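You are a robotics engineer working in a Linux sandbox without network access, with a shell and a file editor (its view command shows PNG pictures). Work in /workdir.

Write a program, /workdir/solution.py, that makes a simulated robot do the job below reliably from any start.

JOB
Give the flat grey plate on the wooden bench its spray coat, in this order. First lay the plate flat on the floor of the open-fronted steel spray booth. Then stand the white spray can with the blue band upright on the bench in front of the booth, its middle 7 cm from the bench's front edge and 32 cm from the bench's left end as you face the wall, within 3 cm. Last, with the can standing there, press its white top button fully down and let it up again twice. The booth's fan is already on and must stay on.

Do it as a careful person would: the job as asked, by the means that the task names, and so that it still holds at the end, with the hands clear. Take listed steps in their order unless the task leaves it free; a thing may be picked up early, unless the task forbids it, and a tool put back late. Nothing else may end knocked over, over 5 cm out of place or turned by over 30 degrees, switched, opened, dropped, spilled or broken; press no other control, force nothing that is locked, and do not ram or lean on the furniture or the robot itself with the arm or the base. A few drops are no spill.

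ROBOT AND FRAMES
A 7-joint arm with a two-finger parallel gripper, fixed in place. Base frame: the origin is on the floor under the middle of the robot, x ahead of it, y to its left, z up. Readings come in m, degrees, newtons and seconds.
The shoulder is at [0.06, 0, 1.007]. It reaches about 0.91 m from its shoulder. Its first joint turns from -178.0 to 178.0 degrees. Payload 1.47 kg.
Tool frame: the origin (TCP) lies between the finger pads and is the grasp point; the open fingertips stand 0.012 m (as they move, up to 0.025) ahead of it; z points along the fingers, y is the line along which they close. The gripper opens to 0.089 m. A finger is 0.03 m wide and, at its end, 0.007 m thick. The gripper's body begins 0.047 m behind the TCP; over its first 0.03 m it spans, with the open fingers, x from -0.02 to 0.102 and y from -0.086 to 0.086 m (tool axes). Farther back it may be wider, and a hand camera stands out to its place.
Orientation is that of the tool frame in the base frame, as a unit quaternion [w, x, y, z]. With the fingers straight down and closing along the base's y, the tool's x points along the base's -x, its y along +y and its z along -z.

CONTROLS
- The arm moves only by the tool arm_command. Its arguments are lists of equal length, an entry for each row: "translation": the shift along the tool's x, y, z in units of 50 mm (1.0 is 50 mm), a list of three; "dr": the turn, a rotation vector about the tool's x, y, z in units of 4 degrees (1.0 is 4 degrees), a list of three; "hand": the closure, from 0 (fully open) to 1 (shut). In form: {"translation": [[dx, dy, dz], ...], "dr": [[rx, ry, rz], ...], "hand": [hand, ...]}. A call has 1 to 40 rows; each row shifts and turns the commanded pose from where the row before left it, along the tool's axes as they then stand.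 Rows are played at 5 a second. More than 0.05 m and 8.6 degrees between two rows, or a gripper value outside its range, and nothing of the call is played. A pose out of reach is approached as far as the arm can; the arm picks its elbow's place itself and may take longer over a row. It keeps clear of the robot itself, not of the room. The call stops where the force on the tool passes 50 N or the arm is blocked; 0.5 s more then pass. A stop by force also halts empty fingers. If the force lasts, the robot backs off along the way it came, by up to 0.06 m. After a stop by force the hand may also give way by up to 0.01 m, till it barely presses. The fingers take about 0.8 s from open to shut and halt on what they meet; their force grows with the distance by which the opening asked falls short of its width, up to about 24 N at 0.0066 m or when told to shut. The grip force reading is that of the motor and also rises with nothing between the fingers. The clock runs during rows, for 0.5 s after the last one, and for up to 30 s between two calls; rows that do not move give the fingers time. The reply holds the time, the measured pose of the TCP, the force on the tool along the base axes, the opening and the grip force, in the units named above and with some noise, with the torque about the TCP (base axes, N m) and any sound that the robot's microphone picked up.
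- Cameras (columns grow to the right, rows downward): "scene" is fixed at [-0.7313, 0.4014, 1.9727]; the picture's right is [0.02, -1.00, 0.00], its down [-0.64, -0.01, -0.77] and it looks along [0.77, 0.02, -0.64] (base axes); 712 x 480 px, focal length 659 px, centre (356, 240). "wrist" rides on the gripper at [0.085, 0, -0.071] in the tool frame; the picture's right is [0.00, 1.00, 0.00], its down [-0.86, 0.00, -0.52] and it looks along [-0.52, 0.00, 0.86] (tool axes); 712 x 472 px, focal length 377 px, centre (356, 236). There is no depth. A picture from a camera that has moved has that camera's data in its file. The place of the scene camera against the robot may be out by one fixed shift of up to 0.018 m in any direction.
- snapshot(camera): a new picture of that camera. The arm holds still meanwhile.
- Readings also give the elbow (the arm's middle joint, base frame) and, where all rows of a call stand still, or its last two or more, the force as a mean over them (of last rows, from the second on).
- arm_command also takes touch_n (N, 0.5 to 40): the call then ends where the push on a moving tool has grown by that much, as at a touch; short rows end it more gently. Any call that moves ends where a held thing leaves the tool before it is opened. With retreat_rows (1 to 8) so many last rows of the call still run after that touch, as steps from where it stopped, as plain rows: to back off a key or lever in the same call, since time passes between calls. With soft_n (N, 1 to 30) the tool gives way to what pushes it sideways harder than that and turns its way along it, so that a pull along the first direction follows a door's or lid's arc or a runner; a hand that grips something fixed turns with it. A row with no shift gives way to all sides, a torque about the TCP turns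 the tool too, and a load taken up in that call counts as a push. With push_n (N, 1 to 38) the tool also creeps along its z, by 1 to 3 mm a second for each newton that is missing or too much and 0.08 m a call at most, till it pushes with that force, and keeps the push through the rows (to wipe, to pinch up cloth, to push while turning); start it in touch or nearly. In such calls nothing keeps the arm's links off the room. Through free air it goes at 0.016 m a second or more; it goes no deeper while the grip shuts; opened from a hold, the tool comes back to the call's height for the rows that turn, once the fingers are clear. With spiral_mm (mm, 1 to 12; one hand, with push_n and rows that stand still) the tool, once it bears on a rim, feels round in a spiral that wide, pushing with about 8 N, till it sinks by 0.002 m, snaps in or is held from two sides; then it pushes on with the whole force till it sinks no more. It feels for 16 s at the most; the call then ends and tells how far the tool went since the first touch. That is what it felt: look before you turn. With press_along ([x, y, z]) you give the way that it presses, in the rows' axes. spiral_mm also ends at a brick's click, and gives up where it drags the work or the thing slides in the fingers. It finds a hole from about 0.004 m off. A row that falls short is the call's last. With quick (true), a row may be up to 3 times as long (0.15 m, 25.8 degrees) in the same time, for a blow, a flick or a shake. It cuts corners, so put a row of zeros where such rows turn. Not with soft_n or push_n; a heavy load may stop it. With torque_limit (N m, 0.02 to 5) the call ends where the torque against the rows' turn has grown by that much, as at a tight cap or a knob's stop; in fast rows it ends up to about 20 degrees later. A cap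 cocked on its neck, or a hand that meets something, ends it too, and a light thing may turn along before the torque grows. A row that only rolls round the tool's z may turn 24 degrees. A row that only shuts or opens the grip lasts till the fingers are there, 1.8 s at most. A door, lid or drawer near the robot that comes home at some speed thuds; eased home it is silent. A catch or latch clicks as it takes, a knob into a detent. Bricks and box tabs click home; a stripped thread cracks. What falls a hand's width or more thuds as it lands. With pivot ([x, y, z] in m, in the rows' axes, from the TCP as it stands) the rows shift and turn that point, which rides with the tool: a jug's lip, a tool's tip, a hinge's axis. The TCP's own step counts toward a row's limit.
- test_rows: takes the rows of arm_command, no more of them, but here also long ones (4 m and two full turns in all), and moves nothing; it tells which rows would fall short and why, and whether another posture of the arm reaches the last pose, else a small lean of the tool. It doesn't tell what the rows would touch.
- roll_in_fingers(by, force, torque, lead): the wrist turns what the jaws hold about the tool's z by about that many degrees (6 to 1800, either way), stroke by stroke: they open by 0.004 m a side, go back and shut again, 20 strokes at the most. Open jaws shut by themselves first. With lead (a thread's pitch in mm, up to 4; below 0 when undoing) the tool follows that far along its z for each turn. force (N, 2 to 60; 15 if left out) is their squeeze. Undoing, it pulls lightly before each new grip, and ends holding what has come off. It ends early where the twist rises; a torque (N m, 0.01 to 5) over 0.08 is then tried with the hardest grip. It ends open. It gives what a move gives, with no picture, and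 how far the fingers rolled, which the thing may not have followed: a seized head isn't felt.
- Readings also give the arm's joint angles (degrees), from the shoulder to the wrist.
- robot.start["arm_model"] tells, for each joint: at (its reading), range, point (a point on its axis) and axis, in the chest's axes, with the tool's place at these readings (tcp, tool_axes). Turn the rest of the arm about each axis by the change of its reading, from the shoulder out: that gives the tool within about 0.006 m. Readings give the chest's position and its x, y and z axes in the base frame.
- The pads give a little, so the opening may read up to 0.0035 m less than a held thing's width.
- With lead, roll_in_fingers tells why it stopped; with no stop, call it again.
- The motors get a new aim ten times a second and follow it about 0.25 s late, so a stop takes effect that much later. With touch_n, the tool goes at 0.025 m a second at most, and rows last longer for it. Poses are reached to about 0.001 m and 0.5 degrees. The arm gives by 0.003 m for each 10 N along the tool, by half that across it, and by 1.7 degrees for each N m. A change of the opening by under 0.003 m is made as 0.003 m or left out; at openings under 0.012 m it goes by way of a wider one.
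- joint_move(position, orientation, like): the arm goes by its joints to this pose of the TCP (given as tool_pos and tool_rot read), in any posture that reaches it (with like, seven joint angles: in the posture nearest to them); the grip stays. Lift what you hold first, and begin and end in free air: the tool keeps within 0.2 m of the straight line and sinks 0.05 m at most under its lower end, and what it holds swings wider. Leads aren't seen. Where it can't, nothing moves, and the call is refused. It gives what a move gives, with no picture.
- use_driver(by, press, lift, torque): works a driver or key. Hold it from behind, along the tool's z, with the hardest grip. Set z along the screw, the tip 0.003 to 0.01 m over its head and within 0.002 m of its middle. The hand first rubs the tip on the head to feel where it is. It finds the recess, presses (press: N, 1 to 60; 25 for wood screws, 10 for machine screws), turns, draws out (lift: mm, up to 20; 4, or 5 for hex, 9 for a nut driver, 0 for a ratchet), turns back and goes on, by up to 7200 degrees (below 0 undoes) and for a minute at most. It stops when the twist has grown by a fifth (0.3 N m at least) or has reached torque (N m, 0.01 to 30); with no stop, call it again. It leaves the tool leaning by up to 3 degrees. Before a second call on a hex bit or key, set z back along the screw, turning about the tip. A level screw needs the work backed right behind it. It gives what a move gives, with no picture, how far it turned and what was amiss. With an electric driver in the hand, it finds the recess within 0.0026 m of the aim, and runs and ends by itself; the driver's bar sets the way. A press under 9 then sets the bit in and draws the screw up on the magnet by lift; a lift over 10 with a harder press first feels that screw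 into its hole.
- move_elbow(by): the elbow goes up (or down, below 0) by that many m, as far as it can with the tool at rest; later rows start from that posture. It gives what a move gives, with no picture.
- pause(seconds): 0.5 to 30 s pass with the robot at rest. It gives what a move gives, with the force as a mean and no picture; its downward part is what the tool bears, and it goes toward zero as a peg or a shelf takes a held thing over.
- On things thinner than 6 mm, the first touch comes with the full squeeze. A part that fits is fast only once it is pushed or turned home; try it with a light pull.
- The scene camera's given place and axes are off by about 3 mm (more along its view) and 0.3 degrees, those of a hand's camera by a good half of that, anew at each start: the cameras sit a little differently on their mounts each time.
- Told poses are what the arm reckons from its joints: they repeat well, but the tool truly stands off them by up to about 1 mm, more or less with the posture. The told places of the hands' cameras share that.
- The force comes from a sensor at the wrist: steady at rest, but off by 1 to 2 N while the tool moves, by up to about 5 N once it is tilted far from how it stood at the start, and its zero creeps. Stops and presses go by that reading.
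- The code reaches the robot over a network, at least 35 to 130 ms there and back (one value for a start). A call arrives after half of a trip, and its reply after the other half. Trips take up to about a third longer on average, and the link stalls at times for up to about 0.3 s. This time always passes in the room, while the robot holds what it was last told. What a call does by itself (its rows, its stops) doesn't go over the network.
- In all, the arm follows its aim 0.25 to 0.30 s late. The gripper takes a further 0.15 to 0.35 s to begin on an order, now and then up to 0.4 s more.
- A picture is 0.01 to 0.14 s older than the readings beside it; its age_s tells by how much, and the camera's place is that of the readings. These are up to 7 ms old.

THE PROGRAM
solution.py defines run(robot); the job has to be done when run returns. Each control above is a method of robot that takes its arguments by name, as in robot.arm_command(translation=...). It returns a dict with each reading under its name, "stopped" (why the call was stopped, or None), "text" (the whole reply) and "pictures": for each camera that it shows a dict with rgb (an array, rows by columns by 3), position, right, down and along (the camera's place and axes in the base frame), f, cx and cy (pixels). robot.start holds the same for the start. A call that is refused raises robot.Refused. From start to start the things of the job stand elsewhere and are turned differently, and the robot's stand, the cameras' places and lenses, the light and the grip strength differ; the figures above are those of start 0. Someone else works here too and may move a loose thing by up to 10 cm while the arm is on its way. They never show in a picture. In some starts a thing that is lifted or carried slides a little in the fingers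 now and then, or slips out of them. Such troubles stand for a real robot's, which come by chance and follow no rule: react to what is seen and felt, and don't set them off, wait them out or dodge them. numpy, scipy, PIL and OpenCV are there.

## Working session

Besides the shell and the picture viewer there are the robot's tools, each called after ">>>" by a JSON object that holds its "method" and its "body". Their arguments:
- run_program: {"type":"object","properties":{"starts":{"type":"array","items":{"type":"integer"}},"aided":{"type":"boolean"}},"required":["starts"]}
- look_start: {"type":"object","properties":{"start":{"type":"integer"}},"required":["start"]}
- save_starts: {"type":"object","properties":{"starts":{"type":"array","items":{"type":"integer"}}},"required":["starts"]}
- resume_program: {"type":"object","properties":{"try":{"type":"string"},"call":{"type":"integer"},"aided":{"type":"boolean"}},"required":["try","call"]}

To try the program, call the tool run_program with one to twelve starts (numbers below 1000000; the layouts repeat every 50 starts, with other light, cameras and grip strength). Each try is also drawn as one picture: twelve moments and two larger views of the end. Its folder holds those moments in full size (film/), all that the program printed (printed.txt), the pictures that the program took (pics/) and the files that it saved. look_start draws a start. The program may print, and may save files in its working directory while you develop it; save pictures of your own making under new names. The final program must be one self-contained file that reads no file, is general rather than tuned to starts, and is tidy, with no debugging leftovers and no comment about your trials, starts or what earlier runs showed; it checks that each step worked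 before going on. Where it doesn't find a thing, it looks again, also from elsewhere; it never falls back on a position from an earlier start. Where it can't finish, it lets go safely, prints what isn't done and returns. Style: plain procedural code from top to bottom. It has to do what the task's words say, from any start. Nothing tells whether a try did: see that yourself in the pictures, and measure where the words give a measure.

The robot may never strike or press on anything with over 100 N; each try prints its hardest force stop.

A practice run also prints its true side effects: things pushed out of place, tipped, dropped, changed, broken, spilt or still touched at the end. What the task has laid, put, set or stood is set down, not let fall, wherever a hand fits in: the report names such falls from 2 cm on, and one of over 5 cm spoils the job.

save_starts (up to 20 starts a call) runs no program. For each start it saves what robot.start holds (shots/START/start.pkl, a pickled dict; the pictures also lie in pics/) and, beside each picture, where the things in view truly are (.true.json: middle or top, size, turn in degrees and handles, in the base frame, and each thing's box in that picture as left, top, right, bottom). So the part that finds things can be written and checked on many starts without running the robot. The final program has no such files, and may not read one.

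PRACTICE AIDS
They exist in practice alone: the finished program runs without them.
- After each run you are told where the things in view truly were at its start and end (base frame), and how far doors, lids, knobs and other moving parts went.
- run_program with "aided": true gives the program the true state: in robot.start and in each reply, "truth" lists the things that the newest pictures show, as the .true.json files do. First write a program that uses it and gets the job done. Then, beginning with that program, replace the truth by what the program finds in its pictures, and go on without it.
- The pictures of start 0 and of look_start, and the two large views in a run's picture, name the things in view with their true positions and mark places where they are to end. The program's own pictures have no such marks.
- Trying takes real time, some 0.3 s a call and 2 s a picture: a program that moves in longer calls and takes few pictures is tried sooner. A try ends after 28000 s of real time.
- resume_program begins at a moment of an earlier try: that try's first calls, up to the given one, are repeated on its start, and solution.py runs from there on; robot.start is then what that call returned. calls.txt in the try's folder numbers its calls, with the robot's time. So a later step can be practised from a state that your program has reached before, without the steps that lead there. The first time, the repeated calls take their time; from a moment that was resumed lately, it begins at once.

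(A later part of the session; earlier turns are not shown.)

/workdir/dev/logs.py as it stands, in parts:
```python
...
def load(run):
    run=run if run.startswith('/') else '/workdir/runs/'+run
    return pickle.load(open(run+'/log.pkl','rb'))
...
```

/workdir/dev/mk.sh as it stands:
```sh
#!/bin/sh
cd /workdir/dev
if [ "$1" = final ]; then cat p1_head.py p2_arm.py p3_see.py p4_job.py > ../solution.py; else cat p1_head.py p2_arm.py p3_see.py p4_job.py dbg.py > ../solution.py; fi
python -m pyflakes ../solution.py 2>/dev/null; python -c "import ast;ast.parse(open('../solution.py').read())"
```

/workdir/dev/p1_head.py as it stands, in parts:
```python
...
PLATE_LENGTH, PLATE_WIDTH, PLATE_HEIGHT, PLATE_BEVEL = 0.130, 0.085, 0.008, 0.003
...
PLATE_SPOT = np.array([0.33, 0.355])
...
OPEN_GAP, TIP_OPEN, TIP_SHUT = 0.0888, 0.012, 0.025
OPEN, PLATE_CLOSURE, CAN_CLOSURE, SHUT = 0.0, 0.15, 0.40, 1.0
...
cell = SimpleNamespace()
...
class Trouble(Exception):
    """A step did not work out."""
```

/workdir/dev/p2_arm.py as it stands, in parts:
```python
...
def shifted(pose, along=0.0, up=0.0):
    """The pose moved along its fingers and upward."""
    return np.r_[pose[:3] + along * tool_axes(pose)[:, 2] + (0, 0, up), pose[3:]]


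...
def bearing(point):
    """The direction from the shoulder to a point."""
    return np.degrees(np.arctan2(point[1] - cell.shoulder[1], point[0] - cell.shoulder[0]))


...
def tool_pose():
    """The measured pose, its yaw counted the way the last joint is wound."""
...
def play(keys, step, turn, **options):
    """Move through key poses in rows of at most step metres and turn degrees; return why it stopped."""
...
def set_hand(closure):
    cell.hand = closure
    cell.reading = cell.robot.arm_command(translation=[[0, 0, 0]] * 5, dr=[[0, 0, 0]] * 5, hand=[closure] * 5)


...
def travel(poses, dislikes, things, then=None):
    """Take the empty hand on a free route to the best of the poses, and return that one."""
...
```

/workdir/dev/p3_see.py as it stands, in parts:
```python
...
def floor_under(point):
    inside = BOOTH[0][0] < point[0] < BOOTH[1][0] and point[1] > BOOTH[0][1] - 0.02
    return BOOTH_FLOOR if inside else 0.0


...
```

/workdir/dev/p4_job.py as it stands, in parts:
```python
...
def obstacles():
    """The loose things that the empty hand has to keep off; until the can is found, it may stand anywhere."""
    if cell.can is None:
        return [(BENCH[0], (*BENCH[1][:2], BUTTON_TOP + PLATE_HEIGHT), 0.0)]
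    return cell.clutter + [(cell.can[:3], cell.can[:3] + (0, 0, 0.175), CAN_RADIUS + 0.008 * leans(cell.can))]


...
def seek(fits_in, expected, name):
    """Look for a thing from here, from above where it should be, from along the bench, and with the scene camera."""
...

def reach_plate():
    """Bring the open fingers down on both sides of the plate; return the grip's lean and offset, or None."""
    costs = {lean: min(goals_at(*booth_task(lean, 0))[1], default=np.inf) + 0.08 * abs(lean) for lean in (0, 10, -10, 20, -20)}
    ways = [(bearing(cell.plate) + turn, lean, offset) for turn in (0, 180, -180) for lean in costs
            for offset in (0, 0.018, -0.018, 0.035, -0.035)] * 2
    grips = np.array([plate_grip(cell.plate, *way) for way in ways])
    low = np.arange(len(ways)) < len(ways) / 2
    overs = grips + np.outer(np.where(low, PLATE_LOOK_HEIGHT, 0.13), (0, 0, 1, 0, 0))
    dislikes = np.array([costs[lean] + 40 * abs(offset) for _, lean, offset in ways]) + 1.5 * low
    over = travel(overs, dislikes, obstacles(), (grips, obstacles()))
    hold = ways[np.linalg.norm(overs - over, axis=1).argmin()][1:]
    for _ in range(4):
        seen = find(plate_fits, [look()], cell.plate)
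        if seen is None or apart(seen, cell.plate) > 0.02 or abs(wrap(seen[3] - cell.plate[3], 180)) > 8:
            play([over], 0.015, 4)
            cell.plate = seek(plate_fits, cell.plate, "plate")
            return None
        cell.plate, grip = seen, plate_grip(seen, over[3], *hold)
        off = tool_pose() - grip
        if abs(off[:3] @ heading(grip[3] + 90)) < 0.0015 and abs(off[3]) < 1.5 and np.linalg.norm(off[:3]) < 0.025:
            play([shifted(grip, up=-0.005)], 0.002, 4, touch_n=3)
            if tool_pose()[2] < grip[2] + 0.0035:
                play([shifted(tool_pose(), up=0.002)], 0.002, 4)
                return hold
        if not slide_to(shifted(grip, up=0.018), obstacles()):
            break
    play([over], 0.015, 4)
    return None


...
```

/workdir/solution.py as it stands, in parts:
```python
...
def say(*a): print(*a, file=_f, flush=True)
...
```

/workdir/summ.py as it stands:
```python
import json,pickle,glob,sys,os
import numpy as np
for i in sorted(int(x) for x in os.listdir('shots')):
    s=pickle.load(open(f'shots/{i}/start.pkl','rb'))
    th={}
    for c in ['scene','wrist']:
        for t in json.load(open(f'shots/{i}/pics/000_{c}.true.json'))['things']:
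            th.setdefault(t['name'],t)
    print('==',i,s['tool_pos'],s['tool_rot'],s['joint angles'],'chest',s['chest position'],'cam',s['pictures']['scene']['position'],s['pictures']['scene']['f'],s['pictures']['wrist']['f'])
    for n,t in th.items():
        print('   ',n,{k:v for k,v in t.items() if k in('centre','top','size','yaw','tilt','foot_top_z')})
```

>>> {"method": "run_program", "body": {"starts": [58,70,76,64], "aided": true}}

```text
start 58: the program ran to its end; ended at 398 s after 338 calls; force stops 0; side effects: none; picture: runs/014_start58/film.png
truly, at the start (base frame, m): primed frame badge middle [0.445, -0.497, 0.904], turned 60.0 degrees; spray booth floor top [0.69, 0.25, 0.904], turned -90.0 degrees; blue spray paint can middle [0.445, -0.451, 1.0], turned 150.0 degrees; paint bench top top [0.635, -0.08, 0.9], turned 0.0 degrees; spray can button middle [0.445, -0.451, 1.104], slid to -0.0 (shut 0.0, open 0.004); spray booth fan switch middle [0.499, 0.17, 1.34], turned to 90.0 degrees (shut 0.0, open 90.0)
truly, at the end (base frame, m): primed frame badge middle [0.687, 0.241, 0.908], turned -9.0 degrees; blue spray paint can middle [0.401, 0.252, 0.992], turned 83.0 degrees; paint bench top top [0.635, -0.08, 0.9], turned 0.0 degrees; spray can button middle [0.401, 0.252, 1.096], slid to -0.0 (shut 0.0, open 0.004); spray booth fan switch middle [0.499, 0.17, 1.34], turned to 90.0 degrees (shut 0.0, open 90.0); drying cabinet door middle [0.559, -0.437, 1.133], turned to 0.0 degrees (shut 0.0, open 110.0)
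truly, parts that move: spray can button slides from 0 (shut) to 4 (open) mm: -0 at the start, -0 to 4 on the way, -0 at the end; spray booth fan switch turns from 0 (shut) to 90 (open) degrees: 90 at the start, 90 to 90 on the way, 90 at the end; drying cabinet door turns from 0 (shut) to 110 (open) degrees: 0 at the start, 0 to 0 on the way, 0 at the end; drying cabinet start key slides from 0 (shut) to 4 (open) mm: -0 at the start, -0 to -0 on the way, -0 at the end
Done: the plate lies in the booth, the can stands on its spot, and its button was pressed twice.

start 70: the program ran to its end; ended at 284 s after 240 calls; force stops 0; side effects: none; picture: runs/014_start70/film.png
truly, at the start (base frame, m): primed frame badge middle [0.004, -0.52, 0.904], turned 33.0 degrees; spray booth floor top [0.523, -0.452, 0.904], turned -135.0 degrees; blue spray paint can middle [0.026, -0.48, 1.0], turned 123.0 degrees; paint bench top top [0.251, -0.647, 0.9], turned -45.0 degrees; spray can button middle [0.026, -0.48, 1.104], slid to -0.0 (shut 0.0, open 0.004); spray booth fan switch middle [0.332, -0.374, 1.34], turned to 90.0 degrees (shut 0.0, open 90.0)
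truly, at the end (base frame, m): primed frame badge middle [0.515, -0.455, 0.908], turned 180.0 degrees; spray booth floor top [0.523, -0.452, 0.904], turned -135.0 degrees; blue spray paint can middle [0.319, -0.248, 0.992], turned 144.0 degrees; paint bench top top [0.251, -0.647, 0.9], turned -45.0 degrees; spray can button middle [0.319, -0.248, 1.096], slid to -0.0 (shut 0.0, open 0.004); spray booth fan switch middle [0.332, -0.374, 1.34], turned to 90.0 degrees (shut 0.0, open 90.0); drying cabinet door middle [-0.055, -0.845, 1.133], turned to 0.0 degrees (shut 0.0, open 110.0)
truly, parts that move: spray can button slides from 0 (shut) to 4 (open) mm: -0 at the start, -0 to 4 on the way, -0 at the end; spray booth fan switch turns from 0 (shut) to 90 (open) degrees: 90 at the start, 90 to 90 on the way, 90 at the end; drying cabinet door turns from 0 (shut) to 110 (open) degrees: 0 at the start, 0 to 0 on the way, 0 at the end; drying cabinet start key slides from 0 (shut) to 4 (open) mm: -0 at the start, -0 to -0 on the way, -0 at the end
Done: the plate lies in the booth, the can stands on its spot, and its button was pressed twice.

start 76: the program ran to its end; ended at 262 s after 224 calls; force stops 0; side effects: none; picture: runs/014_start76/film.png
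truly, at the start (base frame, m): primed frame badge middle [0.526, -0.136, 0.904], turned -6.0 degrees; spray booth floor top [0.74, 0.2, 0.904], turned -90.0 degrees; blue spray paint can middle [0.568, -0.117, 1.0], turned 84.0 degrees; paint bench top top [0.685, -0.13, 0.9], turned 0.0 degrees; spray can button middle [0.568, -0.117, 1.104], slid to -0.0 (shut 0.0, open 0.004)
truly, at the end (base frame, m): primed frame badge middle [0.736, 0.189, 0.908], turned 1.0 degrees; spray booth floor top [0.74, 0.2, 0.904], turned -90.0 degrees; blue spray paint can middle [0.451, 0.2, 0.992], turned 125.0 degrees; paint bench top top [0.685, -0.13, 0.9], turned 0.0 degrees; spray can button middle [0.451, 0.2, 1.096], slid to -0.0 (shut 0.0, open 0.004); spray booth fan switch middle [0.549, 0.12, 1.34], turned to 90.0 degrees (shut 0.0, open 90.0); drying cabinet door middle [0.609, -0.487, 1.133], turned to 0.0 degrees (shut 0.0, open 110.0); box of gauze pads middle [0.5, -0.51, 0.952], turned 70.0 degrees
truly, parts that move: spray can button slides from 0 (shut) to 4 (open) mm: -0 at the start, -0 to 4 on the way, -0 at the end; spray booth fan switch turns from 0 (shut) to 90 (open) degrees: 90 at the start, 90 to 90 on the way, 90 at the end; drying cabinet door turns from 0 (shut) to 110 (open) degrees: 0 at the start, 0 to 0 on the way, 0 at the end; drying cabinet start key slides from 0 (shut) to 4 (open) mm: -0 at the start, -0 to -0 on the way, -0 at the end
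Done: the plate lies in the booth, the can stands on its spot, and its button was pressed twice.

start 64: the program ran to its end; ended at 268 s after 223 calls; force stops 0; side effects: none; picture: runs/014_start64/film.png
truly, at the start (base frame, m): primed frame badge middle [0.348, 0.277, 0.904], turned 42.0 degrees; spray booth floor top [0.311, 0.665, 0.904], turned -45.0 degrees; blue spray paint can middle [0.362, 0.321, 1.0], turned 132.0 degrees; spray can button middle [0.362, 0.321, 1.104], slid to -0.0 (shut 0.0, open 0.004); spray booth fan switch middle [0.233, 0.473, 1.34], turned to 90.0 degrees (shut 0.0, open 90.0)
truly, at the end (base frame, m): primed frame badge middle [0.316, 0.655, 0.908], turned 38.0 degrees; spray booth floor top [0.311, 0.665, 0.904], turned -45.0 degrees; blue spray paint can middle [0.106, 0.461, 0.992], turned 165.0 degrees; paint bench top top [0.506, 0.392, 0.9], turned 45.0 degrees; spray can button middle [0.106, 0.461, 1.096], slid to -0.0 (shut 0.0, open 0.004); spray booth fan switch middle [0.233, 0.473, 1.34], turned to 90.0 degrees (shut 0.0, open 90.0); drying cabinet door middle [0.704, 0.086, 1.133], turned to 0.0 degrees (shut 0.0, open 110.0)
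truly, parts that move: spray can button slides from 0 (shut) to 4 (open) mm: -0 at the start, -0 to 4 on the way, -0 at the end; spray booth fan switch turns from 0 (shut) to 90 (open) degrees: 90 at the start, 90 to 90 on the way, 90 at the end; drying cabinet door turns from 0 (shut) to 110 (open) degrees: 0 at the start, 0 to 0 on the way, 0 at the end; drying cabinet start key slides from 0 (shut) to 4 (open) mm: -0 at the start, -0 to -0 on the way, -0 at the end
Done: the plate lies in the booth, the can stands on its spot, and its button was pressed twice.
```

```bash
cd /workdir/dev; ./mk.sh; python summ.py 014 | cut -c1-260; for s in 58 70 76 64; do grep -A4 "retreat" ../runs/014_start$s/log.txt | cut -c1-200; done
```

```text
014_start58 Done t398.2 pics 53 ref 0 flip 0 carryF 5 liftF 0 lifts 8 canF 0 plF 0 btn 2/0 noroute 0 seeksurv 1 reach 0 minc 0.020 | [1.066 0.118] [1.244 0.12 ] -> [0.33  0.356 0.008] [0.319 0.07  0.092]
014_start64 Done t267.5 pics 35 ref 0 flip 0 carryF 0 liftF 0 lifts 3 canF 0 plF 1 btn 2/0 noroute 0 seeksurv 1 reach 0 minc 0.021 | [0.621 0.108] [1.096 0.119] -> [0.33  0.355 0.008] [0.319 0.069 0.092]
014_start70 Done t283.4 pics 31 ref 0 flip 0 carryF 0 liftF 0 lifts 3 canF 0 plF 0 btn 2/0 noroute 0 seeksurv 1 reach 0 minc 0.021 | [0.738 0.042] [1.084 0.12 ] -> [0.329 0.356 0.008] [0.321 0.071 0.092]
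014_start76 Done t262.2 pics 32 ref 0 flip 0 carryF 0 liftF 0 lifts 3 canF 0 plF 0 btn 2/0 noroute 0 seeksurv 1 reach 0 minc 0.023 | [0.661 0.153] [1.029 0.12 ] -> [0.33  0.355 0.008] [0.32  0.07  0.092]
   retreat [1.8343 0.2925 0.6334 1.7455]
#57 arm_c arrange>park_can>move_can>leave_can>play t64.4 [ 0.5765  0.1044  0.2637 84.3609 35.3338] J[ 46 -53 -25 133 -41  67  37] F[-0.2, -0.3, 0.0] M[0.07, -0.02, 0.02] g0.0888/0.0 c0.024   
#58 PIC 10 wrist arrange>park_can>move_can>seek>look | prime [1.068 0.114 0.004] yaw -30 tilt 0 | blue  [0.579 0.112 0.092] yaw 61 tilt 0 btn -0.0
   can_fits (0.2s) -> ['[ 0.5797  0.1115 -0.001   0.     -0.    ] 0.85 108', '[ 0.5797  0.1115 -0.0011  0.     -0.    ] 0.83 108']
   plan_route (0.3s) -> (16, array([  0.647 ,   0.0707,   0.2444, 148.7853,  35.    ]))
--
   retreat [0. 0. 0. 0.]
#105 arm_c arrange>park_can>move_can>leave_can>play t118.1 [  0.0918   0.0808   0.2447 113.5177  34.8369] J[ 80   1 -20  98 -24  53  46] F[-0.2, 0.0, -0.1] M[0.03, 0.0, -0.02] g0.0888/0.1 c0.049   
#106 PIC 14 wrist arrange>park_can>move_can>seek>look | prime [1.068 0.114 0.004] yaw -30 tilt 0 | blue  [0.089 0.086 0.092] yaw 26 tilt 0 btn -0.0
   can_fits (0.3s) -> ['[ 0.0892  0.0856 -0.0012  0.      0.    ] 0.88 108', '[ 0.0892  0.0856 -0.0011  0.      0.    ] 0.87 108']
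   plan_route (0.2s) -> (12, array([ 0.26, -0.01,  0.3 , 90.  , 42.  ]))
--
   retreat [0.0768 0.0496 0.028  0.0124]
#290 arm_c arrange>move_can>leave_can>play t339.5 [  0.3226   0.0655   0.2446 126.5169  34.7498] J[ 67 -40 -22 133 -25  52  19] F[0.0, 0.0, -0.7] M[0.06, -0.02, 0.0] g0.0888/0.1 c0.058   
#291 PIC 46 wrist arrange>move_can>seek>look | prime [0.33  0.356 0.008] yaw 81 tilt 0 | blue  [0.319 0.07  0.092] yaw -7 tilt 0 btn -0.0
   can_fits (0.2s) -> ['[ 0.3191  0.0696 -0.0005  0.      0.    ] 0.86 108', '[ 0.3191  0.0696 -0.0005  0.      0.    ] 0.84 108']
#292 PIC 47 wrist arrange>seek>look | prime [0.33  0.356 0.008] yaw 81 tilt 0 | blue  [0.319 0.07  0.092] yaw -7 tilt 0 btn -0.0
   retreat [0.0152 0.0002 0.     0.    ]
#68 arm_c arrange>park_can>move_can>leave_can>play t76.6 [ 0.0888  0.0796  0.243  77.9189 35.0865] J[  0 -23   2 121 -31  66  67] F[1.1, -1.0, 0.3] M[0.14, 0.16, -0.04] g0.0888/0.0 c0.051   
#69 PIC 10 wrist arrange>park_can>move_can>seek>look | prime [0.736 0.041 0.004] yaw -12 tilt 0 | blue  [0.09  0.086 0.092] yaw -80 tilt 0 btn -0.0
   can_fits (0.2s) -> ['[ 0.0906  0.0864 -0.0012  0.      0.    ] 0.86 108', '[ 0.0906  0.0864 -0.0012  0.      0.    ] 0.88 108']
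   plan_route (0.2s) -> (9, array([ 0.2496,  0.0414,  0.3   , 75.    , 42.    ]))
--
   retreat [0. 0. 0. 0.]
#179 arm_c arrange>move_can>leave_can>play t209.0 [  0.325    0.0674   0.2447 151.5012  34.8036] J[-118  -40   31  121   53  103 -103] F[0.2, -0.4, -1.7] M[0.1, -0.13, 0.04] g0.0888/0.0 c0.064   
#180 PIC 24 wrist arrange>move_can>seek>look | prime [0.329 0.356 0.008] yaw -45 tilt 0 | blue  [0.321 0.07  0.092] yaw -80 tilt 0 btn -0.0
   can_fits (0.2s) -> ['[ 0.3206  0.0699 -0.0011 -0.     -0.    ] 0.78 108', '[ 0.3206  0.0699 -0.0013 -0.     -0.    ] 0.79 108']
#181 PIC 25 wrist arrange>seek>look | prime [0.329 0.356 0.008] yaw -45 tilt 0 | blue  [0.321 0.07  0.092] yaw -80 tilt 0 btn -0.0
   retreat [0.0009 0.0088 0.0241 0.0499]
#71 arm_c arrange>park_can>move_can>leave_can>play t80.2 [  0.0971   0.0833   0.2446 166.3979  47.8832] J[ 20  -5  18 111  45  42 -63] F[-0.1, 0.1, 0.2] M[-0.02, 0.0, 0.0] g0.089/0.0 c0.045   
#72 PIC 10 wrist arrange>park_can>move_can>seek>look | prime [0.655 0.146 0.004] yaw 84 tilt 0 | blue  [0.09  0.087 0.092] yaw 25 tilt 0 btn -0.0
   can_fits (0.3s) -> ['[ 0.09    0.0859 -0.0013  0.      0.    ] 0.87 108', '[ 0.0899  0.0859 -0.0013  0.      0.    ] 0.87 108']
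   plan_route (0.2s) -> (18, array([ 0.26, -0.01,  0.3 , 90.  , 42.  ]))
--
   retreat [0. 0. 0. 0.]
#171 arm_c arrange>move_can>leave_can>play t199.2 [  0.3243   0.0671   0.2455 146.8932  34.8889] J[ 51 -33 -25 128   4  52 -32] F[0.2, -0.3, 0.1] M[0.03, 0.03, 0.04] g0.089/0.0 c0.063   
#172 PIC 25 wrist arrange>move_can>seek>look | prime [0.33  0.355 0.008] yaw -89 tilt 0 | blue  [0.32  0.07  0.092] yaw 35 tilt 0 btn -0.0
   can_fits (0.2s) -> ['[ 0.3192  0.0695 -0.0003  0.      0.    ] 0.82 108', '[ 0.3192  0.0695 -0.0003  0.      0.    ] 0.84 108']
#173 PIC 26 wrist arrange>seek>look | prime [0.33  0.355 0.008] yaw -89 tilt 0 | blue  [0.32  0.07  0.092] yaw 35 tilt 0 btn -0.0
   retreat [0.6965 1.3936 0.3272 0.0612]
#69 arm_c arrange>park_can>move_can>leave_can>play t78.0 [  0.0965   0.0852   0.2453 174.3445  48.5981] J[130   6 -39  99  48  44 -63] F[-0.1, 0.1, -0.4] M[0.03, 0.0, -0.01] g0.0883/0.1 c0.039   
#70 PIC 10 wrist arrange>park_can>move_can>seek>look | prime [0.62  0.111 0.004] yaw 87 tilt 0 | blue  [0.089 0.086 0.092] yaw 38 tilt 0 btn -0.0
   can_fits (0.2s) -> ['[ 0.0898  0.0867 -0.0018  0.      0.    ] 0.94 108', '[ 0.0898  0.0867 -0.0019  0.      0.    ] 0.93 108']
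   plan_route (0.2s) -> (19, array([  0.2704,   0.0414,   0.3   , 105.    ,  42.    ]))
--
   retreat [0. 0. 0. 0.]
#170 arm_c arrange>move_can>leave_can>play t201.8 [  0.3252   0.0687   0.2483 159.2885  35.0048] J[ 82 -24  -5 123  22  55 -46] F[-0.2, -0.2, -0.4] M[0.07, -0.02, -0.03] g0.0883/0.0 c0.053   
#171 PIC 28 wrist arrange>move_can>seek>look | prime [0.33  0.355 0.008] yaw 83 tilt 0 | blue  [0.319 0.069 0.092] yaw 30 tilt 0 btn -0.0
   can_fits (0.2s) -> ['[ 0.3193  0.0696 -0.001   0.      0.    ] 0.86 108', '[ 0.3193  0.0696 -0.0008  0.      0.    ] 0.86 108']
#172 PIC 29 wrist arrange>seek>look | prime [0.33  0.355 0.008] yaw 83 tilt 0 | blue  [0.319 0.069 0.092] yaw 30 tilt 0 btn -0.0
```

```bash
cd /workdir/dev; cat sheet.py; grep " PIC " ../runs/014_start76/log.txt | cut -c1-90 | tail -14
```

```text
import pickle,sys,cv2,numpy as np
ims=[]
for a in sys.argv[1:]:
    if '_' in a: L=pickle.load(open('/workdir/runs/'+a+'/log.pkl','rb')); name=a; continue
    t,c,r=L[int(a)][:3]; im=np.zeros((480,712,3),np.uint8); p=r['pictures'][c]['rgb']; im[:p.shape[0],:p.shape[1]]=p[:480,:712]
    cv2.putText(im,f'{name} {a} {t[-30:]}',(5,20),0,0.55,(0,255,0),2); ims.append(im)
while len(ims)%2: ims.append(ims[0]*0)
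cv2.imwrite('/workdir/pics/c.png',np.vstack([np.hstack(ims[k:k+2]) for k in range(0,len(ims),2)])[...,::-1])
#97 PIC 18 wrist arrange>lay_plate>reach_plate>look | prime [0.655 0.146 0.004] yaw 84 til
#99 PIC 19 wrist arrange>lay_plate>reach_plate>look | prime [0.655 0.146 0.004] yaw 84 til
#133 PIC 20 wrist arrange>lay_plate>set_down>look | prime [0.33  0.355 0.018] yaw -89 tilt
#137 PIC 21 wrist arrange>lay_plate>seek>look | prime [0.33  0.355 0.008] yaw -89 tilt 0 |
#147 PIC 22 wrist arrange>move_can>reach_can>look | prime [0.33  0.355 0.008] yaw -89 tilt
#149 PIC 23 wrist arrange>move_can>reach_can>look | prime [0.33  0.355 0.008] yaw -89 tilt
#168 PIC 24 wrist arrange>move_can>set_down>look | prime [0.33  0.355 0.008] yaw -89 tilt 
#172 PIC 25 wrist arrange>move_can>seek>look | prime [0.33  0.355 0.008] yaw -89 tilt 0 | 
#173 PIC 26 wrist arrange>seek>look | prime [0.33  0.355 0.008] yaw -89 tilt 0 | blue  [0.
#178 PIC 27 wrist spray>hover_over_button>seek>look | prime [0.33  0.355 0.008] yaw -89 ti
#212 PIC 28 wrist spray>seek>look | prime [0.33  0.355 0.008] yaw -89 tilt 0 | blue  [0.32
#213 PIC 29 wrist finish>seek>look | prime [0.33  0.355 0.008] yaw -89 tilt 0 | blue  [0.3
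#217 PIC 30 wrist finish>seek>survey>look | prime [0.33  0.355 0.008] yaw -89 tilt 0 | blu
#224 PIC 31 wrist finish>survey>look | prime [0.33  0.355 0.008] yaw -89 tilt 0 | blue  [0
```

View /workdir/runs/014_start76/film.png

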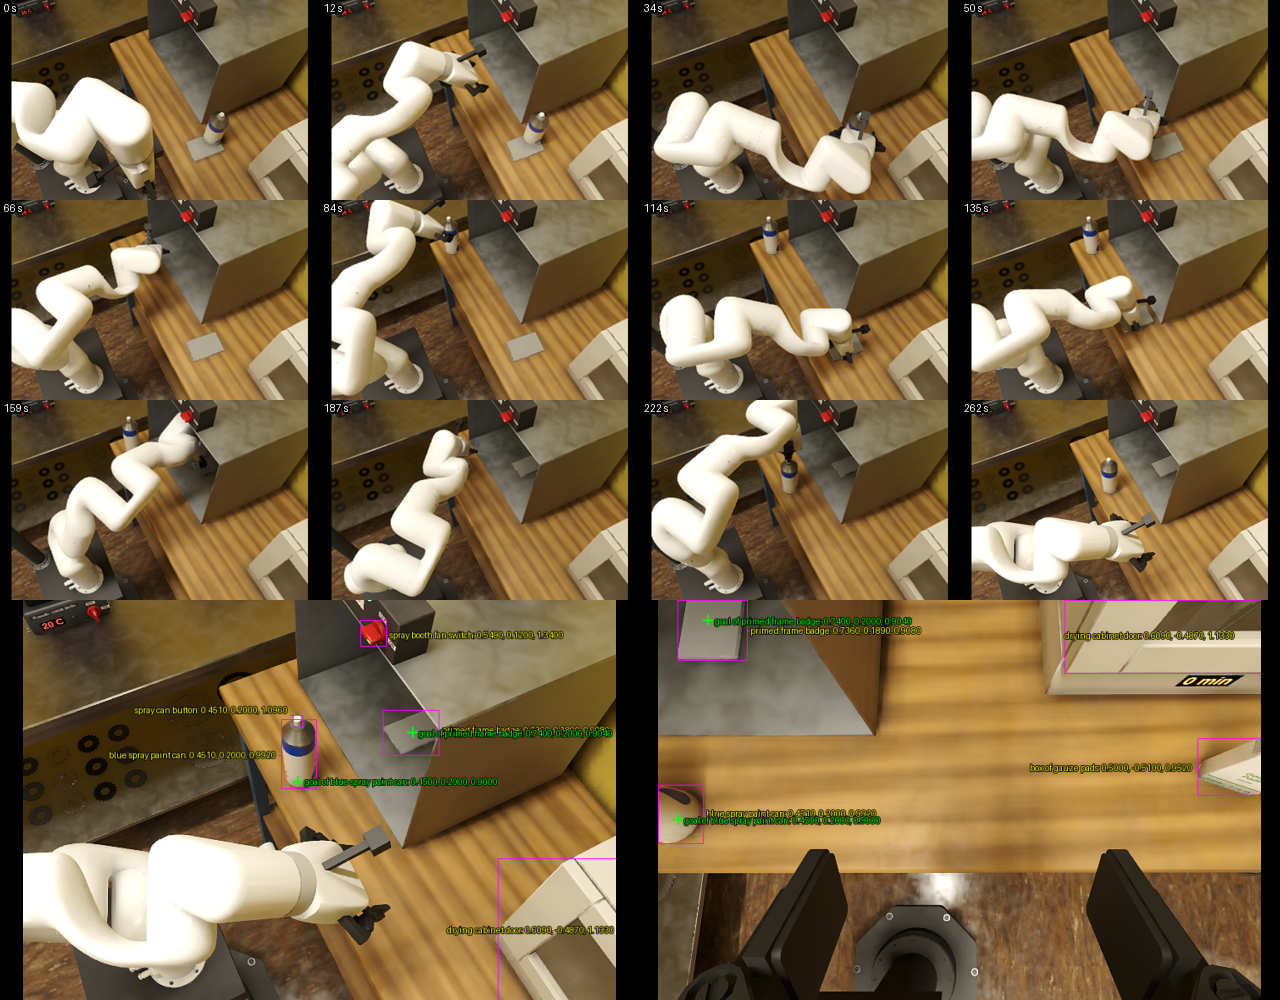

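```bash
cd /workdir/dev; python - <<'E'
import pickle,cv2,numpy as np,glob
ims=[]
for run in ('014_start76','014_start70','014_start64','014_start58','013_start4','013_start21'):
    L=pickle.load(open('/workdir/runs/'+run+'/log.pkl','rb'))
    k=0
    for t,c,r,*_ in L:
        if c!='wrist' or not ('reach_can' in t or 'hover' in t): continue
        b=[x for x in r['truth'] if x['name']=='spray can button']
        if not b: continue
        l,tp,rt,bt=b[0]['box']; cx,cy=(l+rt)//2,(tp+bt)//2; h=max(rt-l,bt-tp)
        im=np.pad(r['pictures'][c]['rgb'],((200,200),(200,200),(0,0)))[200+cy-h:200+cy+h,200+cx-h:200+cx+h]
        ims.append(cv2.resize(im,(200,200),interpolation=cv2.INTER_CUBIC)); k+=1
        if k==5: break
while len(ims)%6: ims.append(ims[0]*0)
cv2.imwrite('/workdir/pics/c.png',np.vstack([np.hstack(ims[k:k+6]) for k in range(0,len(ims),6)])[...,::-1])
E
```

```text
Traceback (most recent call last):
  File "<stdin>", line 10, in <module>
KeyError: 'box'
```

View /workdir/pics/c.png

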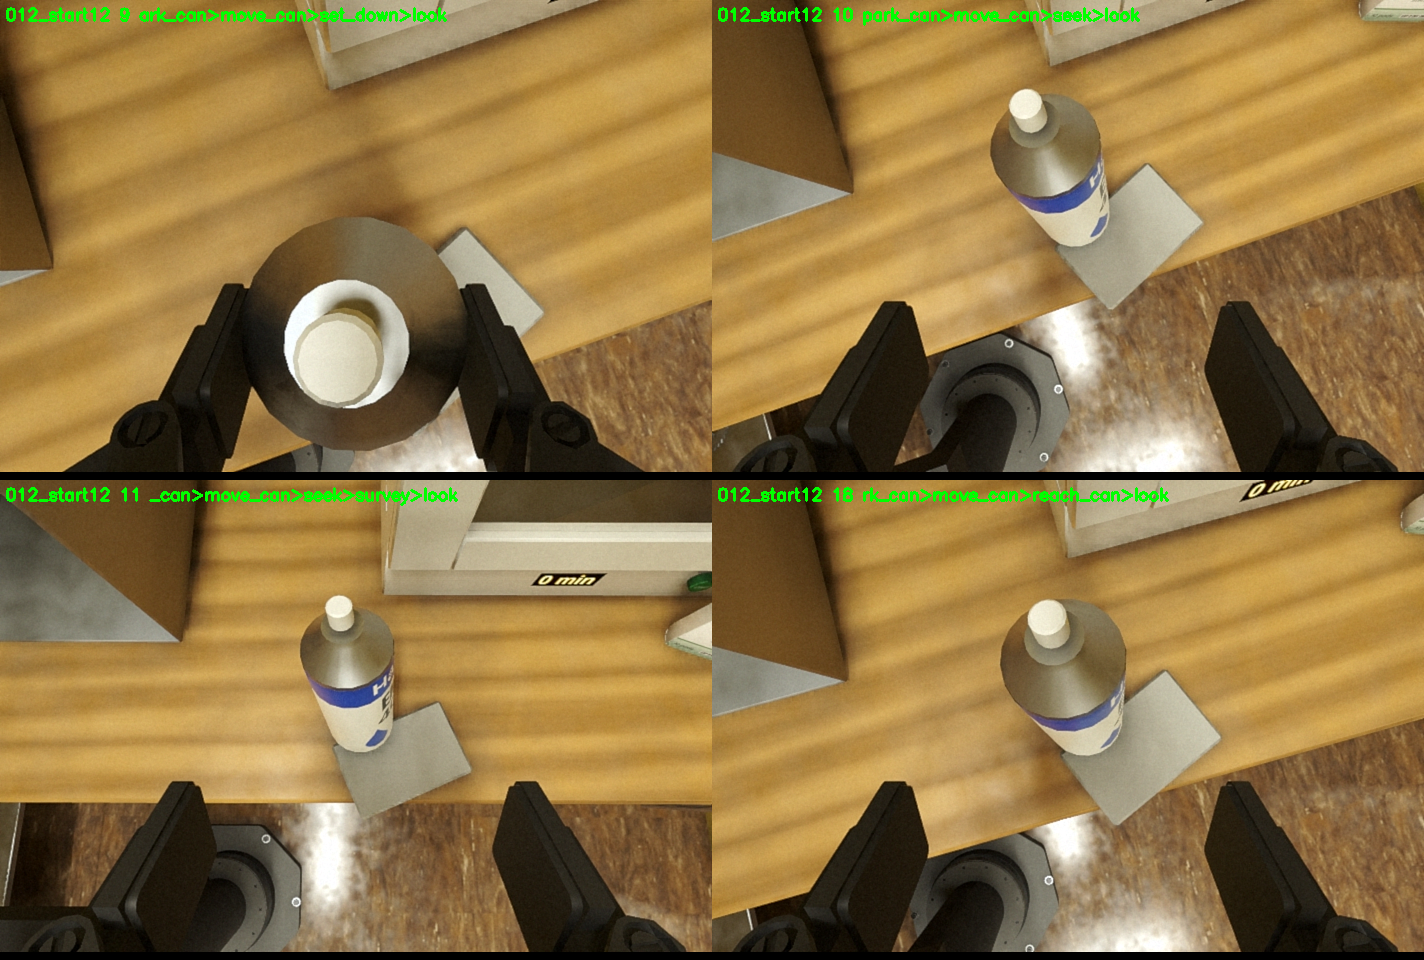

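```bash
cd /workdir/runs/012_start12; sed -n 34,48p calls.txt | cut -c1-150; grep "^#3[6-9] \|^#4[0-4] " log.txt | cut -c1-220
```

```text
34 45.3 s joint_move
35 46.4 s joint_move
36 47.3 s joint_move
37 48.4 s pause
38 48.6 s snapshot
39 49.9 s arm_command
40 52.2 s arm_command
41 54.9 s arm_command
42 55.0 s snapshot
43 56.9 s joint_move
44 57.0 s snapshot
45 58.8 s joint_move
46 59.0 s snapshot
47 60.8 s joint_move
48 61.9 s joint_move
#36 joint carry_can>carry>hop>move_joints t47.3 [ 0.7694  0.0845  0.1692 70.7515 34.8033] J[-44  -9  -9 122  26  40 -50] F[0.4, -0.2, 0.1] M[0.06, 0.02, 0.02] g0.0648/0.9 c0.084   
#37 pause move_can>carry_can>carry>resting_force t48.4 [ 0.7694  0.0844  0.1682 70.705  34.9633] J[-44  -9  -9 122  27  40 -50] F[0.6, 0.7, 2.0] M[-0.1, -0.04, -0.01] g0.0643/27.9 c0.084   
#38 PIC 9 wrist park_can>move_can>set_down>look | prime [0.82  0.047 0.004] yaw 23 tilt 0 | blue  [0.774 0.09  0.099] yaw -65 tilt 5 btn -0.0 | box o [1.161 0.18  0.052] yaw -20 tilt 0
#39 arm_c park_can>move_can>set_down>set_down>play t49.9 [ 0.7694  0.0842  0.1682 70.7732 34.8797] J[-44  -9  -9 122  26  40 -50] F[0.3, -0.1, -0.8] M[-0.05, 0.03, 0.0] g0.0643/28.7 c0.084 STOP stopped in row 3: the forc
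#40 arm_c park_can>move_can>set_down>set_down>set_hand t52.2 [ 0.7694  0.0843  0.1682 70.7732 34.8797] J[-44  -9  -9 122  26  40 -50] F[0.1, 0.0, 0.1] M[0.01, 0.01, -0.01] g0.0888/0.0 c0.084   
#41 arm_c park_can>move_can>play t54.9 [ 0.7455  0.0148  0.2736 70.7265 34.7759] J[-46 -21 -12 115  20  59 -46] F[0.1, 0.0, -0.1] M[0.0, -0.01, -0.01] g0.0888/0.0 c0.089   
#42 PIC 10 wrist park_can>move_can>seek>look | prime [0.82  0.047 0.004] yaw 23 tilt 0 | blue  [0.77  0.101 0.096] yaw -63 tilt 12 btn -0.0
#43 joint seek>survey>travel>hop>move_joints t56.9 [ 0.7714 -0.0009  0.3008 90.1945 41.9435] J[-54 -11 -16 102  37  76 -76] F[-0.3, -0.1, 0.0] M[0.02, -0.02, 0.0] g0.0888/0.1 c0.121   
#44 PIC 11 wrist park_can>move_can>seek>survey>look | prime [0.82  0.047 0.004] yaw 23 tilt 0 | blue  [0.77  0.101 0.096] yaw -63 tilt 12 btn -0.0
```

>>> {"method": "resume_program", "body": {"try": "012_start12", "call": 44, "aided": true}}

```text
start 12: the program ran to its end; ended at 390 s after 268 calls; force stops 0; side effects: none; picture: runs/015_start12/film.png
truly, at the start (base frame, m): primed frame badge middle [0.378, -0.449, 0.904], turned -67.0 degrees; spray booth floor top [0.69, 0.05, 0.904], turned -90.0 degrees; blue spray paint can middle [0.415, -0.477, 1.0], turned 23.0 degrees; paint bench top top [0.635, -0.28, 0.9], turned 0.0 degrees; spray can button middle [0.415, -0.477, 1.104], slid to -0.0 (shut 0.0, open 0.004); spray booth fan switch middle [0.499, -0.03, 1.34], turned to 90.0 degrees (shut 0.0, open 90.0)
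truly, at the end (base frame, m): primed frame badge middle [0.688, 0.046, 0.908], turned 64.0 degrees; spray booth floor top [0.69, 0.05, 0.904], turned -90.0 degrees; blue spray paint can middle [0.401, 0.051, 0.992], turned 107.0 degrees; paint bench top top [0.635, -0.28, 0.9], turned 0.0 degrees; spray booth fan switch middle [0.499, -0.03, 1.34], turned to 90.0 degrees (shut 0.0, open 90.0); drying cabinet door middle [0.559, -0.637, 1.133], turned to 0.0 degrees (shut 0.0, open 110.0)
truly, parts that move: spray can button slides from 0 (shut) to 4 (open) mm: -0 at the start, -0 to 4 on the way, -0 at the end; spray booth fan switch turns from 0 (shut) to 90 (open) degrees: 90 at the start, 90 to 90 on the way, 90 at the end; drying cabinet door turns from 0 (shut) to 110 (open) degrees: 0 at the start, 0 to 0 on the way, 0 at the end; drying cabinet start key slides from 0 (shut) to 4 (open) mm: -0 at the start, -0 to -0 on the way, -0 at the end
Done: the plate lies in the booth, the can stands on its spot, and its button was pressed twice.
```

```bash
cd /workdir/runs/015_start12; python ../../dev/summ.py 015 | cut -c1-250; grep -v "move_joints\|hop>" log.txt | cut -c1-215 | sed -n 1,50p
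```

```text
015_start12 Done t390.2 pics 38 ref 0 flip 0 carryF 1 liftF 0 lifts 4 canF 0 plF 1 btn 2/0 noroute 0 seeksurv 1 reach 0 minc 0.024 | [0.821 0.048] [1.161 0.18 ] -> [0.325 0.357 0.008] [0.321 0.07  0.092]
#1 PIC 0 scene get_bearings>find_bench>look btn -0.0
#2 PIC 1 wrist get_bearings>find_bench>look btn -0.0
   fit_bench (0.0s) -> True
   plan_route (0.5s) -> (31, array([ 0.2367, -0.0069,  0.3   , 75.    , 42.    ]))
#8 PIC 2 wrist get_bearings>survey>look | prime [0.821 0.048 0.004] yaw 23 tilt 0 | blue  [0.77  0.102 0.096] yaw -63 tilt 12 btn -0.0
   plan_route (0.4s) -> (15, array([ 0.47, -0.01,  0.3 , 90.  , 28.  ]))
#12 PIC 3 wrist get_bearings>survey>look | prime [0.821 0.048 0.004] yaw 23 tilt 0 | blue  [0.77  0.102 0.096] yaw -63 tilt 12 btn -0.0
   plan_route (0.3s) -> (12, array([ 0.685,  0.1  ,  0.3  , 90.   , 42.   ]))
#15 PIC 4 wrist get_bearings>survey>look | prime [0.821 0.048 0.004] yaw 23 tilt 0 | blue  [0.77  0.102 0.096] yaw -63 tilt 12 btn -0.0
   plan_route (0.2s) -> (11, array([ 0.88, -0.01,  0.3 , 90.  , 42.  ]))
#18 PIC 5 wrist get_bearings>survey>look | prime [0.821 0.048 0.004] yaw 23 tilt 0 | blue  [0.77  0.102 0.096] yaw -63 tilt 12 btn -0.0 | box o [1.161 0.182 0.052] yaw -20 tilt 0
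   plan_route (0.2s) -> (11, array([ 1.0364,  0.0364,  0.3   , 45.    , 42.    ]))
#21 PIC 6 wrist get_bearings>survey>look | prime [0.821 0.048 0.004] yaw 23 tilt 0 | blue  [0.77  0.102 0.096] yaw -63 tilt 12 btn -0.0 | box o [1.161 0.182 0.052] yaw -20 tilt 0
   calibrate_camera (0.0s) -> True
   fit_bench (0.1s) -> True
   can_fits (0.3s) -> []
   can_fits (0.3s) -> []
   can_fits (0.2s) -> []
   can_fits (1.0s) -> ['[  0.7673   0.1086   0.0046 -11.4675  -5.3924] 0.78 143', '[  0.7673   0.1087   0.0045 -11.3791  -5.3915] 0.77 143']
   can_fits (0.3s) -> []
   find_clutter (0.0s) -> (12, array([0.868, 0.028, 0.   ]), array([1.198, 0.202, 0.099]))
   plan_route (0.3s) -> (17, array([ 0.7331, -0.0098,  0.2476, 73.8957, 48.    ]))
#25 PIC 7 wrist park_can>move_can>reach_can>look | prime [0.821 0.047 0.004] yaw 23 tilt 0 | blue  [0.77  0.101 0.096] yaw -63 tilt 12 btn -0.0
   can_fits (0.4s) -> ['[  0.767    0.1096   0.0025 -10.6965  -4.7102] 0.86 141']
#26 arm_c move_can>reach_can>slide_to>play t91.2 [ 0.7489  0.0536  0.1868 73.8568 47.8904] J[-100  -24   35  130   66   52  -83] F[0.2, 0.1, 0.0] M[0.0, 0.01, -0.02] g0.0888/0.1 c0.104   
#27 PIC 8 wrist park_can>move_can>reach_can>look | prime [0.821 0.047 0.004] yaw 23 tilt 0 | blue  [0.77  0.101 0.096] yaw -63 tilt 12 btn -0.0
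   can_fits (0.4s) -> ['[  0.7666   0.1082   0.003  -11.5541  -4.3972] 0.85 139']
#28 arm_c move_can>reach_can>slide_to>play t93.8 [ 0.7653  0.102   0.1417 73.8568 47.8904] J[-99 -12  43 128  67  38 -84] F[0.4, 0.1, 0.0] M[0.0, 0.03, -0.03] g0.0888/0.2 c0.094   
   reach_can (1.1s) -> True
#29 pause arrange>park_can>move_can>carry_can>resting_force t95.0 [ 0.7654  0.1018  0.1418 73.8568 47.8904] J[-99 -12  43 128  67  38 -84] F[0.2, 0.2, 0.0] M[-0.02, 0.02, -0.04] g0.0888/0.1 c0.094   
#30 arm_c arrange>park_can>move_can>carry_can>set_hand t97.2 [ 0.7662  0.102   0.1442 73.8909 47.9991] J[-98 -12  43 128  67  38 -85] F[0.6, -0.7, 3.1] M[-0.28, 0.08, 0.03] g0.0643/27.8 c0.094   
#31 arm_c move_can>carry_can>lift>play t98.9 [ 0.766   0.1016  0.1549 74.0216 48.199 ] J[-99 -13  42 127  66  40 -82] F[0.4, 0.3, -3.8] M[-0.02, 0.04, -0.05] g0.064/28.1 c0.094   
   lift (0.0s) -> True
#32 pause arrange>park_can>move_can>carry_can>resting_force t100.1 [ 0.7659  0.1018  0.1548 74.0216 48.199 ] J[-99 -13  42 127  66  40 -82] F[0.5, -0.1, -3.7] M[0.02, 0.06, -0.01] g0.064/27.5 c0.094   
   plan_route (0.6s) -> (40, array([  0.0962,   0.0825,   0.1548, 158.4314,  48.199 ]))
#33 pause move_can>carry_can>carry>resting_force t101.8 [ 0.7659  0.1018  0.1548 74.0216 48.199 ] J[-99 -13  42 127  66  40 -82] F[0.2, 0.0, -3.6] M[0.01, 0.04, -0.01] g0.064/27.9 c0.094   
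#56 pause move_can>carry_can>carry>resting_force t124.7 [  0.4248   0.1168   0.1576 135.2293  48.5016] J[-25 -30  -4 142  51  63 -97] F[0.1, -0.6, 4.1] M[-0.15, 0.19, -0.06] g0.0636/27.9 c0.059   
   carry (0.1s) -> False
#57 PIC 9 wrist arrange>park_can>move_can>set_down>look | prime [0.821 0.047 0.004] yaw 23 tilt 0 | blue  [0.433 0.107 0.092] yaw -1 tilt 0 btn -0.0
#58 arm_c park_can>move_can>set_down>set_down>play t126.0 [  0.4243   0.116    0.1577 135.2474  48.405 ] J[-25 -30  -4 142  51  63 -96] F[0.5, -0.9, -0.6] M[-0.07, -0.1, -0.01] g0.0636/27.9 c0.059 STOP stopped in ro
#59 arm_c park_can>move_can>set_down>set_down>set_hand t128.3 [  0.4234   0.1155   0.1578 135.1625  48.4211] J[-25 -30  -4 142  50  63 -96] F[0.2, 0.1, 0.0] M[0.01, 0.04, -0.01] g0.0888/0.0 c0.059   
#60 arm_c arrange>park_can>move_can>leave_can>play t131.4 [  0.5069   0.0328   0.2635 135.2474  48.405 ] J[-30 -33 -18 126  38  87 -93] F[0.5, 0.1, 0.1] M[-0.01, 0.08, 0.01] g0.0888/0.0 c0.047   
#61 PIC 10 wrist arrange>park_can>move_can>seek>look | prime [0.821 0.047 0.004] yaw 23 tilt 0 | blue  [0.432 0.106 0.092] yaw -1 tilt 0 btn -0.0
   can_fits (0.3s) -> ['[ 0.4321  0.1065 -0.0002 -0.      0.    ] 0.87 143']
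   plan_route (0.3s) -> (3, array([  0.4933,   0.057 ,   0.2444, 141.0389,  35.    ]))
#63 PIC 11 wrist park_can>move_can>reach_can>look | prime [0.821 0.047 0.004] yaw 23 tilt 0 | blue  [0.432 0.106 0.092] yaw -1 tilt 0 btn -0.0
   can_fits (0.3s) -> ['[ 0.4323  0.1062  0.0009 -0.     -0.    ] 0.86 103', '[ 0.4323  0.1062  0.001  -0.     -0.    ] 0.83 103']
#64 arm_c move_can>reach_can>slide_to>play t135.5 [  0.4676   0.0774   0.1978 140.7698  35.0992] J[-23 -29 -10 129  30  77 -89] F[0.1, 0.1, 0.4] M[-0.03, 0.04, -0.01] g0.0888/0.0 c0.057   
#65 PIC 12 wrist park_can>move_can>reach_can>look | prime [0.821 0.047 0.004] yaw 23 tilt 0 | blue  [0.432 0.106 0.092] yaw -1 tilt 0 btn -0.0
   can_fits (0.2s) -> ['[ 0.4322  0.1062 -0.0016  0.      0.    ] 0.79 108', '[ 0.4321  0.1062 -0.0014  0.      0.    ] 0.80 108']
```

```bash
cd /workdir/dev; mkdir -p bak2; cp p1_head.py p2_arm.py p3_see.py p4_job.py bak2/; python - <<'E'
s=open('p4_job.py').read()
s=s.replace('''def reach_plate():
''','''def draw_plate_out():
    """Press the fingertips lightly on the plate and draw it toward open ground, to make room for a grip."""
    way = (PLATE_SPOT if floor_under(cell.plate) else BENCH_MIDDLE) - cell.plate[:2]
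    way = np.r_[way.clip((-0.04, -0.07), (0.04, 0.07)), 0, 0, 0]
    tips = np.r_[cell.plate[:2], floor_under(cell.plate) + PLATE_HEIGHT + 0.009]
    lows = np.array([shifted(np.r_[tips, bearing(tips) + turn, lean], along=-TIP_SHUT)
                     for turn in range(-120, 121, 15) for lean in (25, 40)])
    over = travel(lows + (0, 0, 0.025, 0, 0), np.zeros(len(lows)), obstacles(), (lows + way, obstacles()))
    set_hand(SHUT)
    if play([shifted(over, up=-0.032)], 0.002, 4, touch_n=6):
        play([shifted(tool_pose(), up=-0.001) + way], 0.005, 4, touch_n=20)
    play([shifted(tool_pose(), up=0.03)], 0.006, 4)
    set_hand(OPEN)
    cell.plate = seek(plate_fits, cell.plate + way[:4], "plate")


def reach_plate():
''')
s=s.replace('''    over = travel(overs, dislikes, obstacles(), (grips, obstacles()))
    hold =''','''    try:
        over = travel(overs, dislikes, obstacles(), (grips, obstacles()))
    except Trouble:
        draw_plate_out()
        return None
    hold =''')
open('p4_job.py','w').write(s)
E
./mk.sh; cat >> ../solution.py <<'E'
def lay_plate():
    global BENCH_MIDDLE
    draw_plate_out()
    BENCH_MIDDLE = np.array([cell.plate[0] + 0.02, 0.2])
    draw_plate_out()
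    BENCH_MIDDLE = np.array([0.685, 0.09])
    try:
        say('reach', reach_plate())
    finally:
        raise Trouble("test over")
E
grep -n "take_stock>survey>look" ../runs/013_start57/log.txt | cut -c1-140 | tail -7; grep -n "take_stock>survey>look" ../runs/013_start24/log.txt | cut -c1-140 | tail -7
```

```text
115:#88 PIC 11 wrist arrange>take_stock>survey>look | prime [0.994 0.109 0.004] yaw -67 tilt 0 | blue  [0.088 0.084 0.092] yaw 27 tilt 0 btn
119:#91 PIC 12 wrist arrange>take_stock>survey>look | prime [0.994 0.109 0.004] yaw -67 tilt 0 | blue  [0.088 0.084 0.092] yaw 27 tilt 0 btn
124:#95 PIC 13 wrist arrange>take_stock>survey>look | prime [0.994 0.109 0.004] yaw -67 tilt 0 | blue  [0.088 0.084 0.092] yaw 27 tilt 0 btn
128:#98 PIC 14 wrist arrange>take_stock>survey>look | prime [0.994 0.109 0.004] yaw -67 tilt 0 | blue  [0.088 0.084 0.092] yaw 27 tilt 0 btn
131:#100 PIC 15 wrist arrange>take_stock>survey>look | prime [0.994 0.109 0.004] yaw -67 tilt 0 | blue  [0.088 0.084 0.092] yaw 27 tilt 0 bt
134:#102 PIC 16 wrist arrange>take_stock>survey>look | prime [0.994 0.109 0.004] yaw -67 tilt 0 | blue  [0.088 0.084 0.092] yaw 27 tilt 0 bt
109:#86 PIC 11 wrist arrange>take_stock>survey>look | prime [0.841 0.104 0.004] yaw -56 tilt 0 | blue  [0.09  0.085 0.092] yaw -59 tilt 0 bt
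113:#89 PIC 12 wrist arrange>take_stock>survey>look | prime [0.841 0.104 0.004] yaw -56 tilt 0 | blue  [0.09  0.085 0.092] yaw -59 tilt 0 bt
118:#93 PIC 13 wrist arrange>take_stock>survey>look | prime [0.841 0.104 0.004] yaw -56 tilt 0 | blue  [0.09  0.085 0.092] yaw -59 tilt 0 bt
122:#96 PIC 14 wrist arrange>take_stock>survey>look | prime [0.841 0.104 0.004] yaw -56 tilt 0 | blue  [0.09  0.085 0.092] yaw -59 tilt 0 bt
125:#98 PIC 15 wrist arrange>take_stock>survey>look | prime [0.841 0.104 0.004] yaw -56 tilt 0 | blue  [0.09  0.085 0.092] yaw -59 tilt 0 bt
129:#101 PIC 16 wrist arrange>take_stock>survey>look | prime [0.841 0.104 0.004] yaw -56 tilt 0 | blue  [0.09  0.085 0.092] yaw -59 tilt 0 b
```

```bash
cd /workdir/dev; ./mk.sh; cat >> ../solution.py <<'E'
_lay_plate = lay_plate
def lay_plate():
    global BENCH_MIDDLE
    BENCH_MIDDLE = np.array([max(cell.plate[0], 0.9), 0.165])
    draw_plate_out()
    BENCH_MIDDLE = np.array([0.685, 0.09])
    _lay_plate()
E
echo
```

```text
(no output)
```

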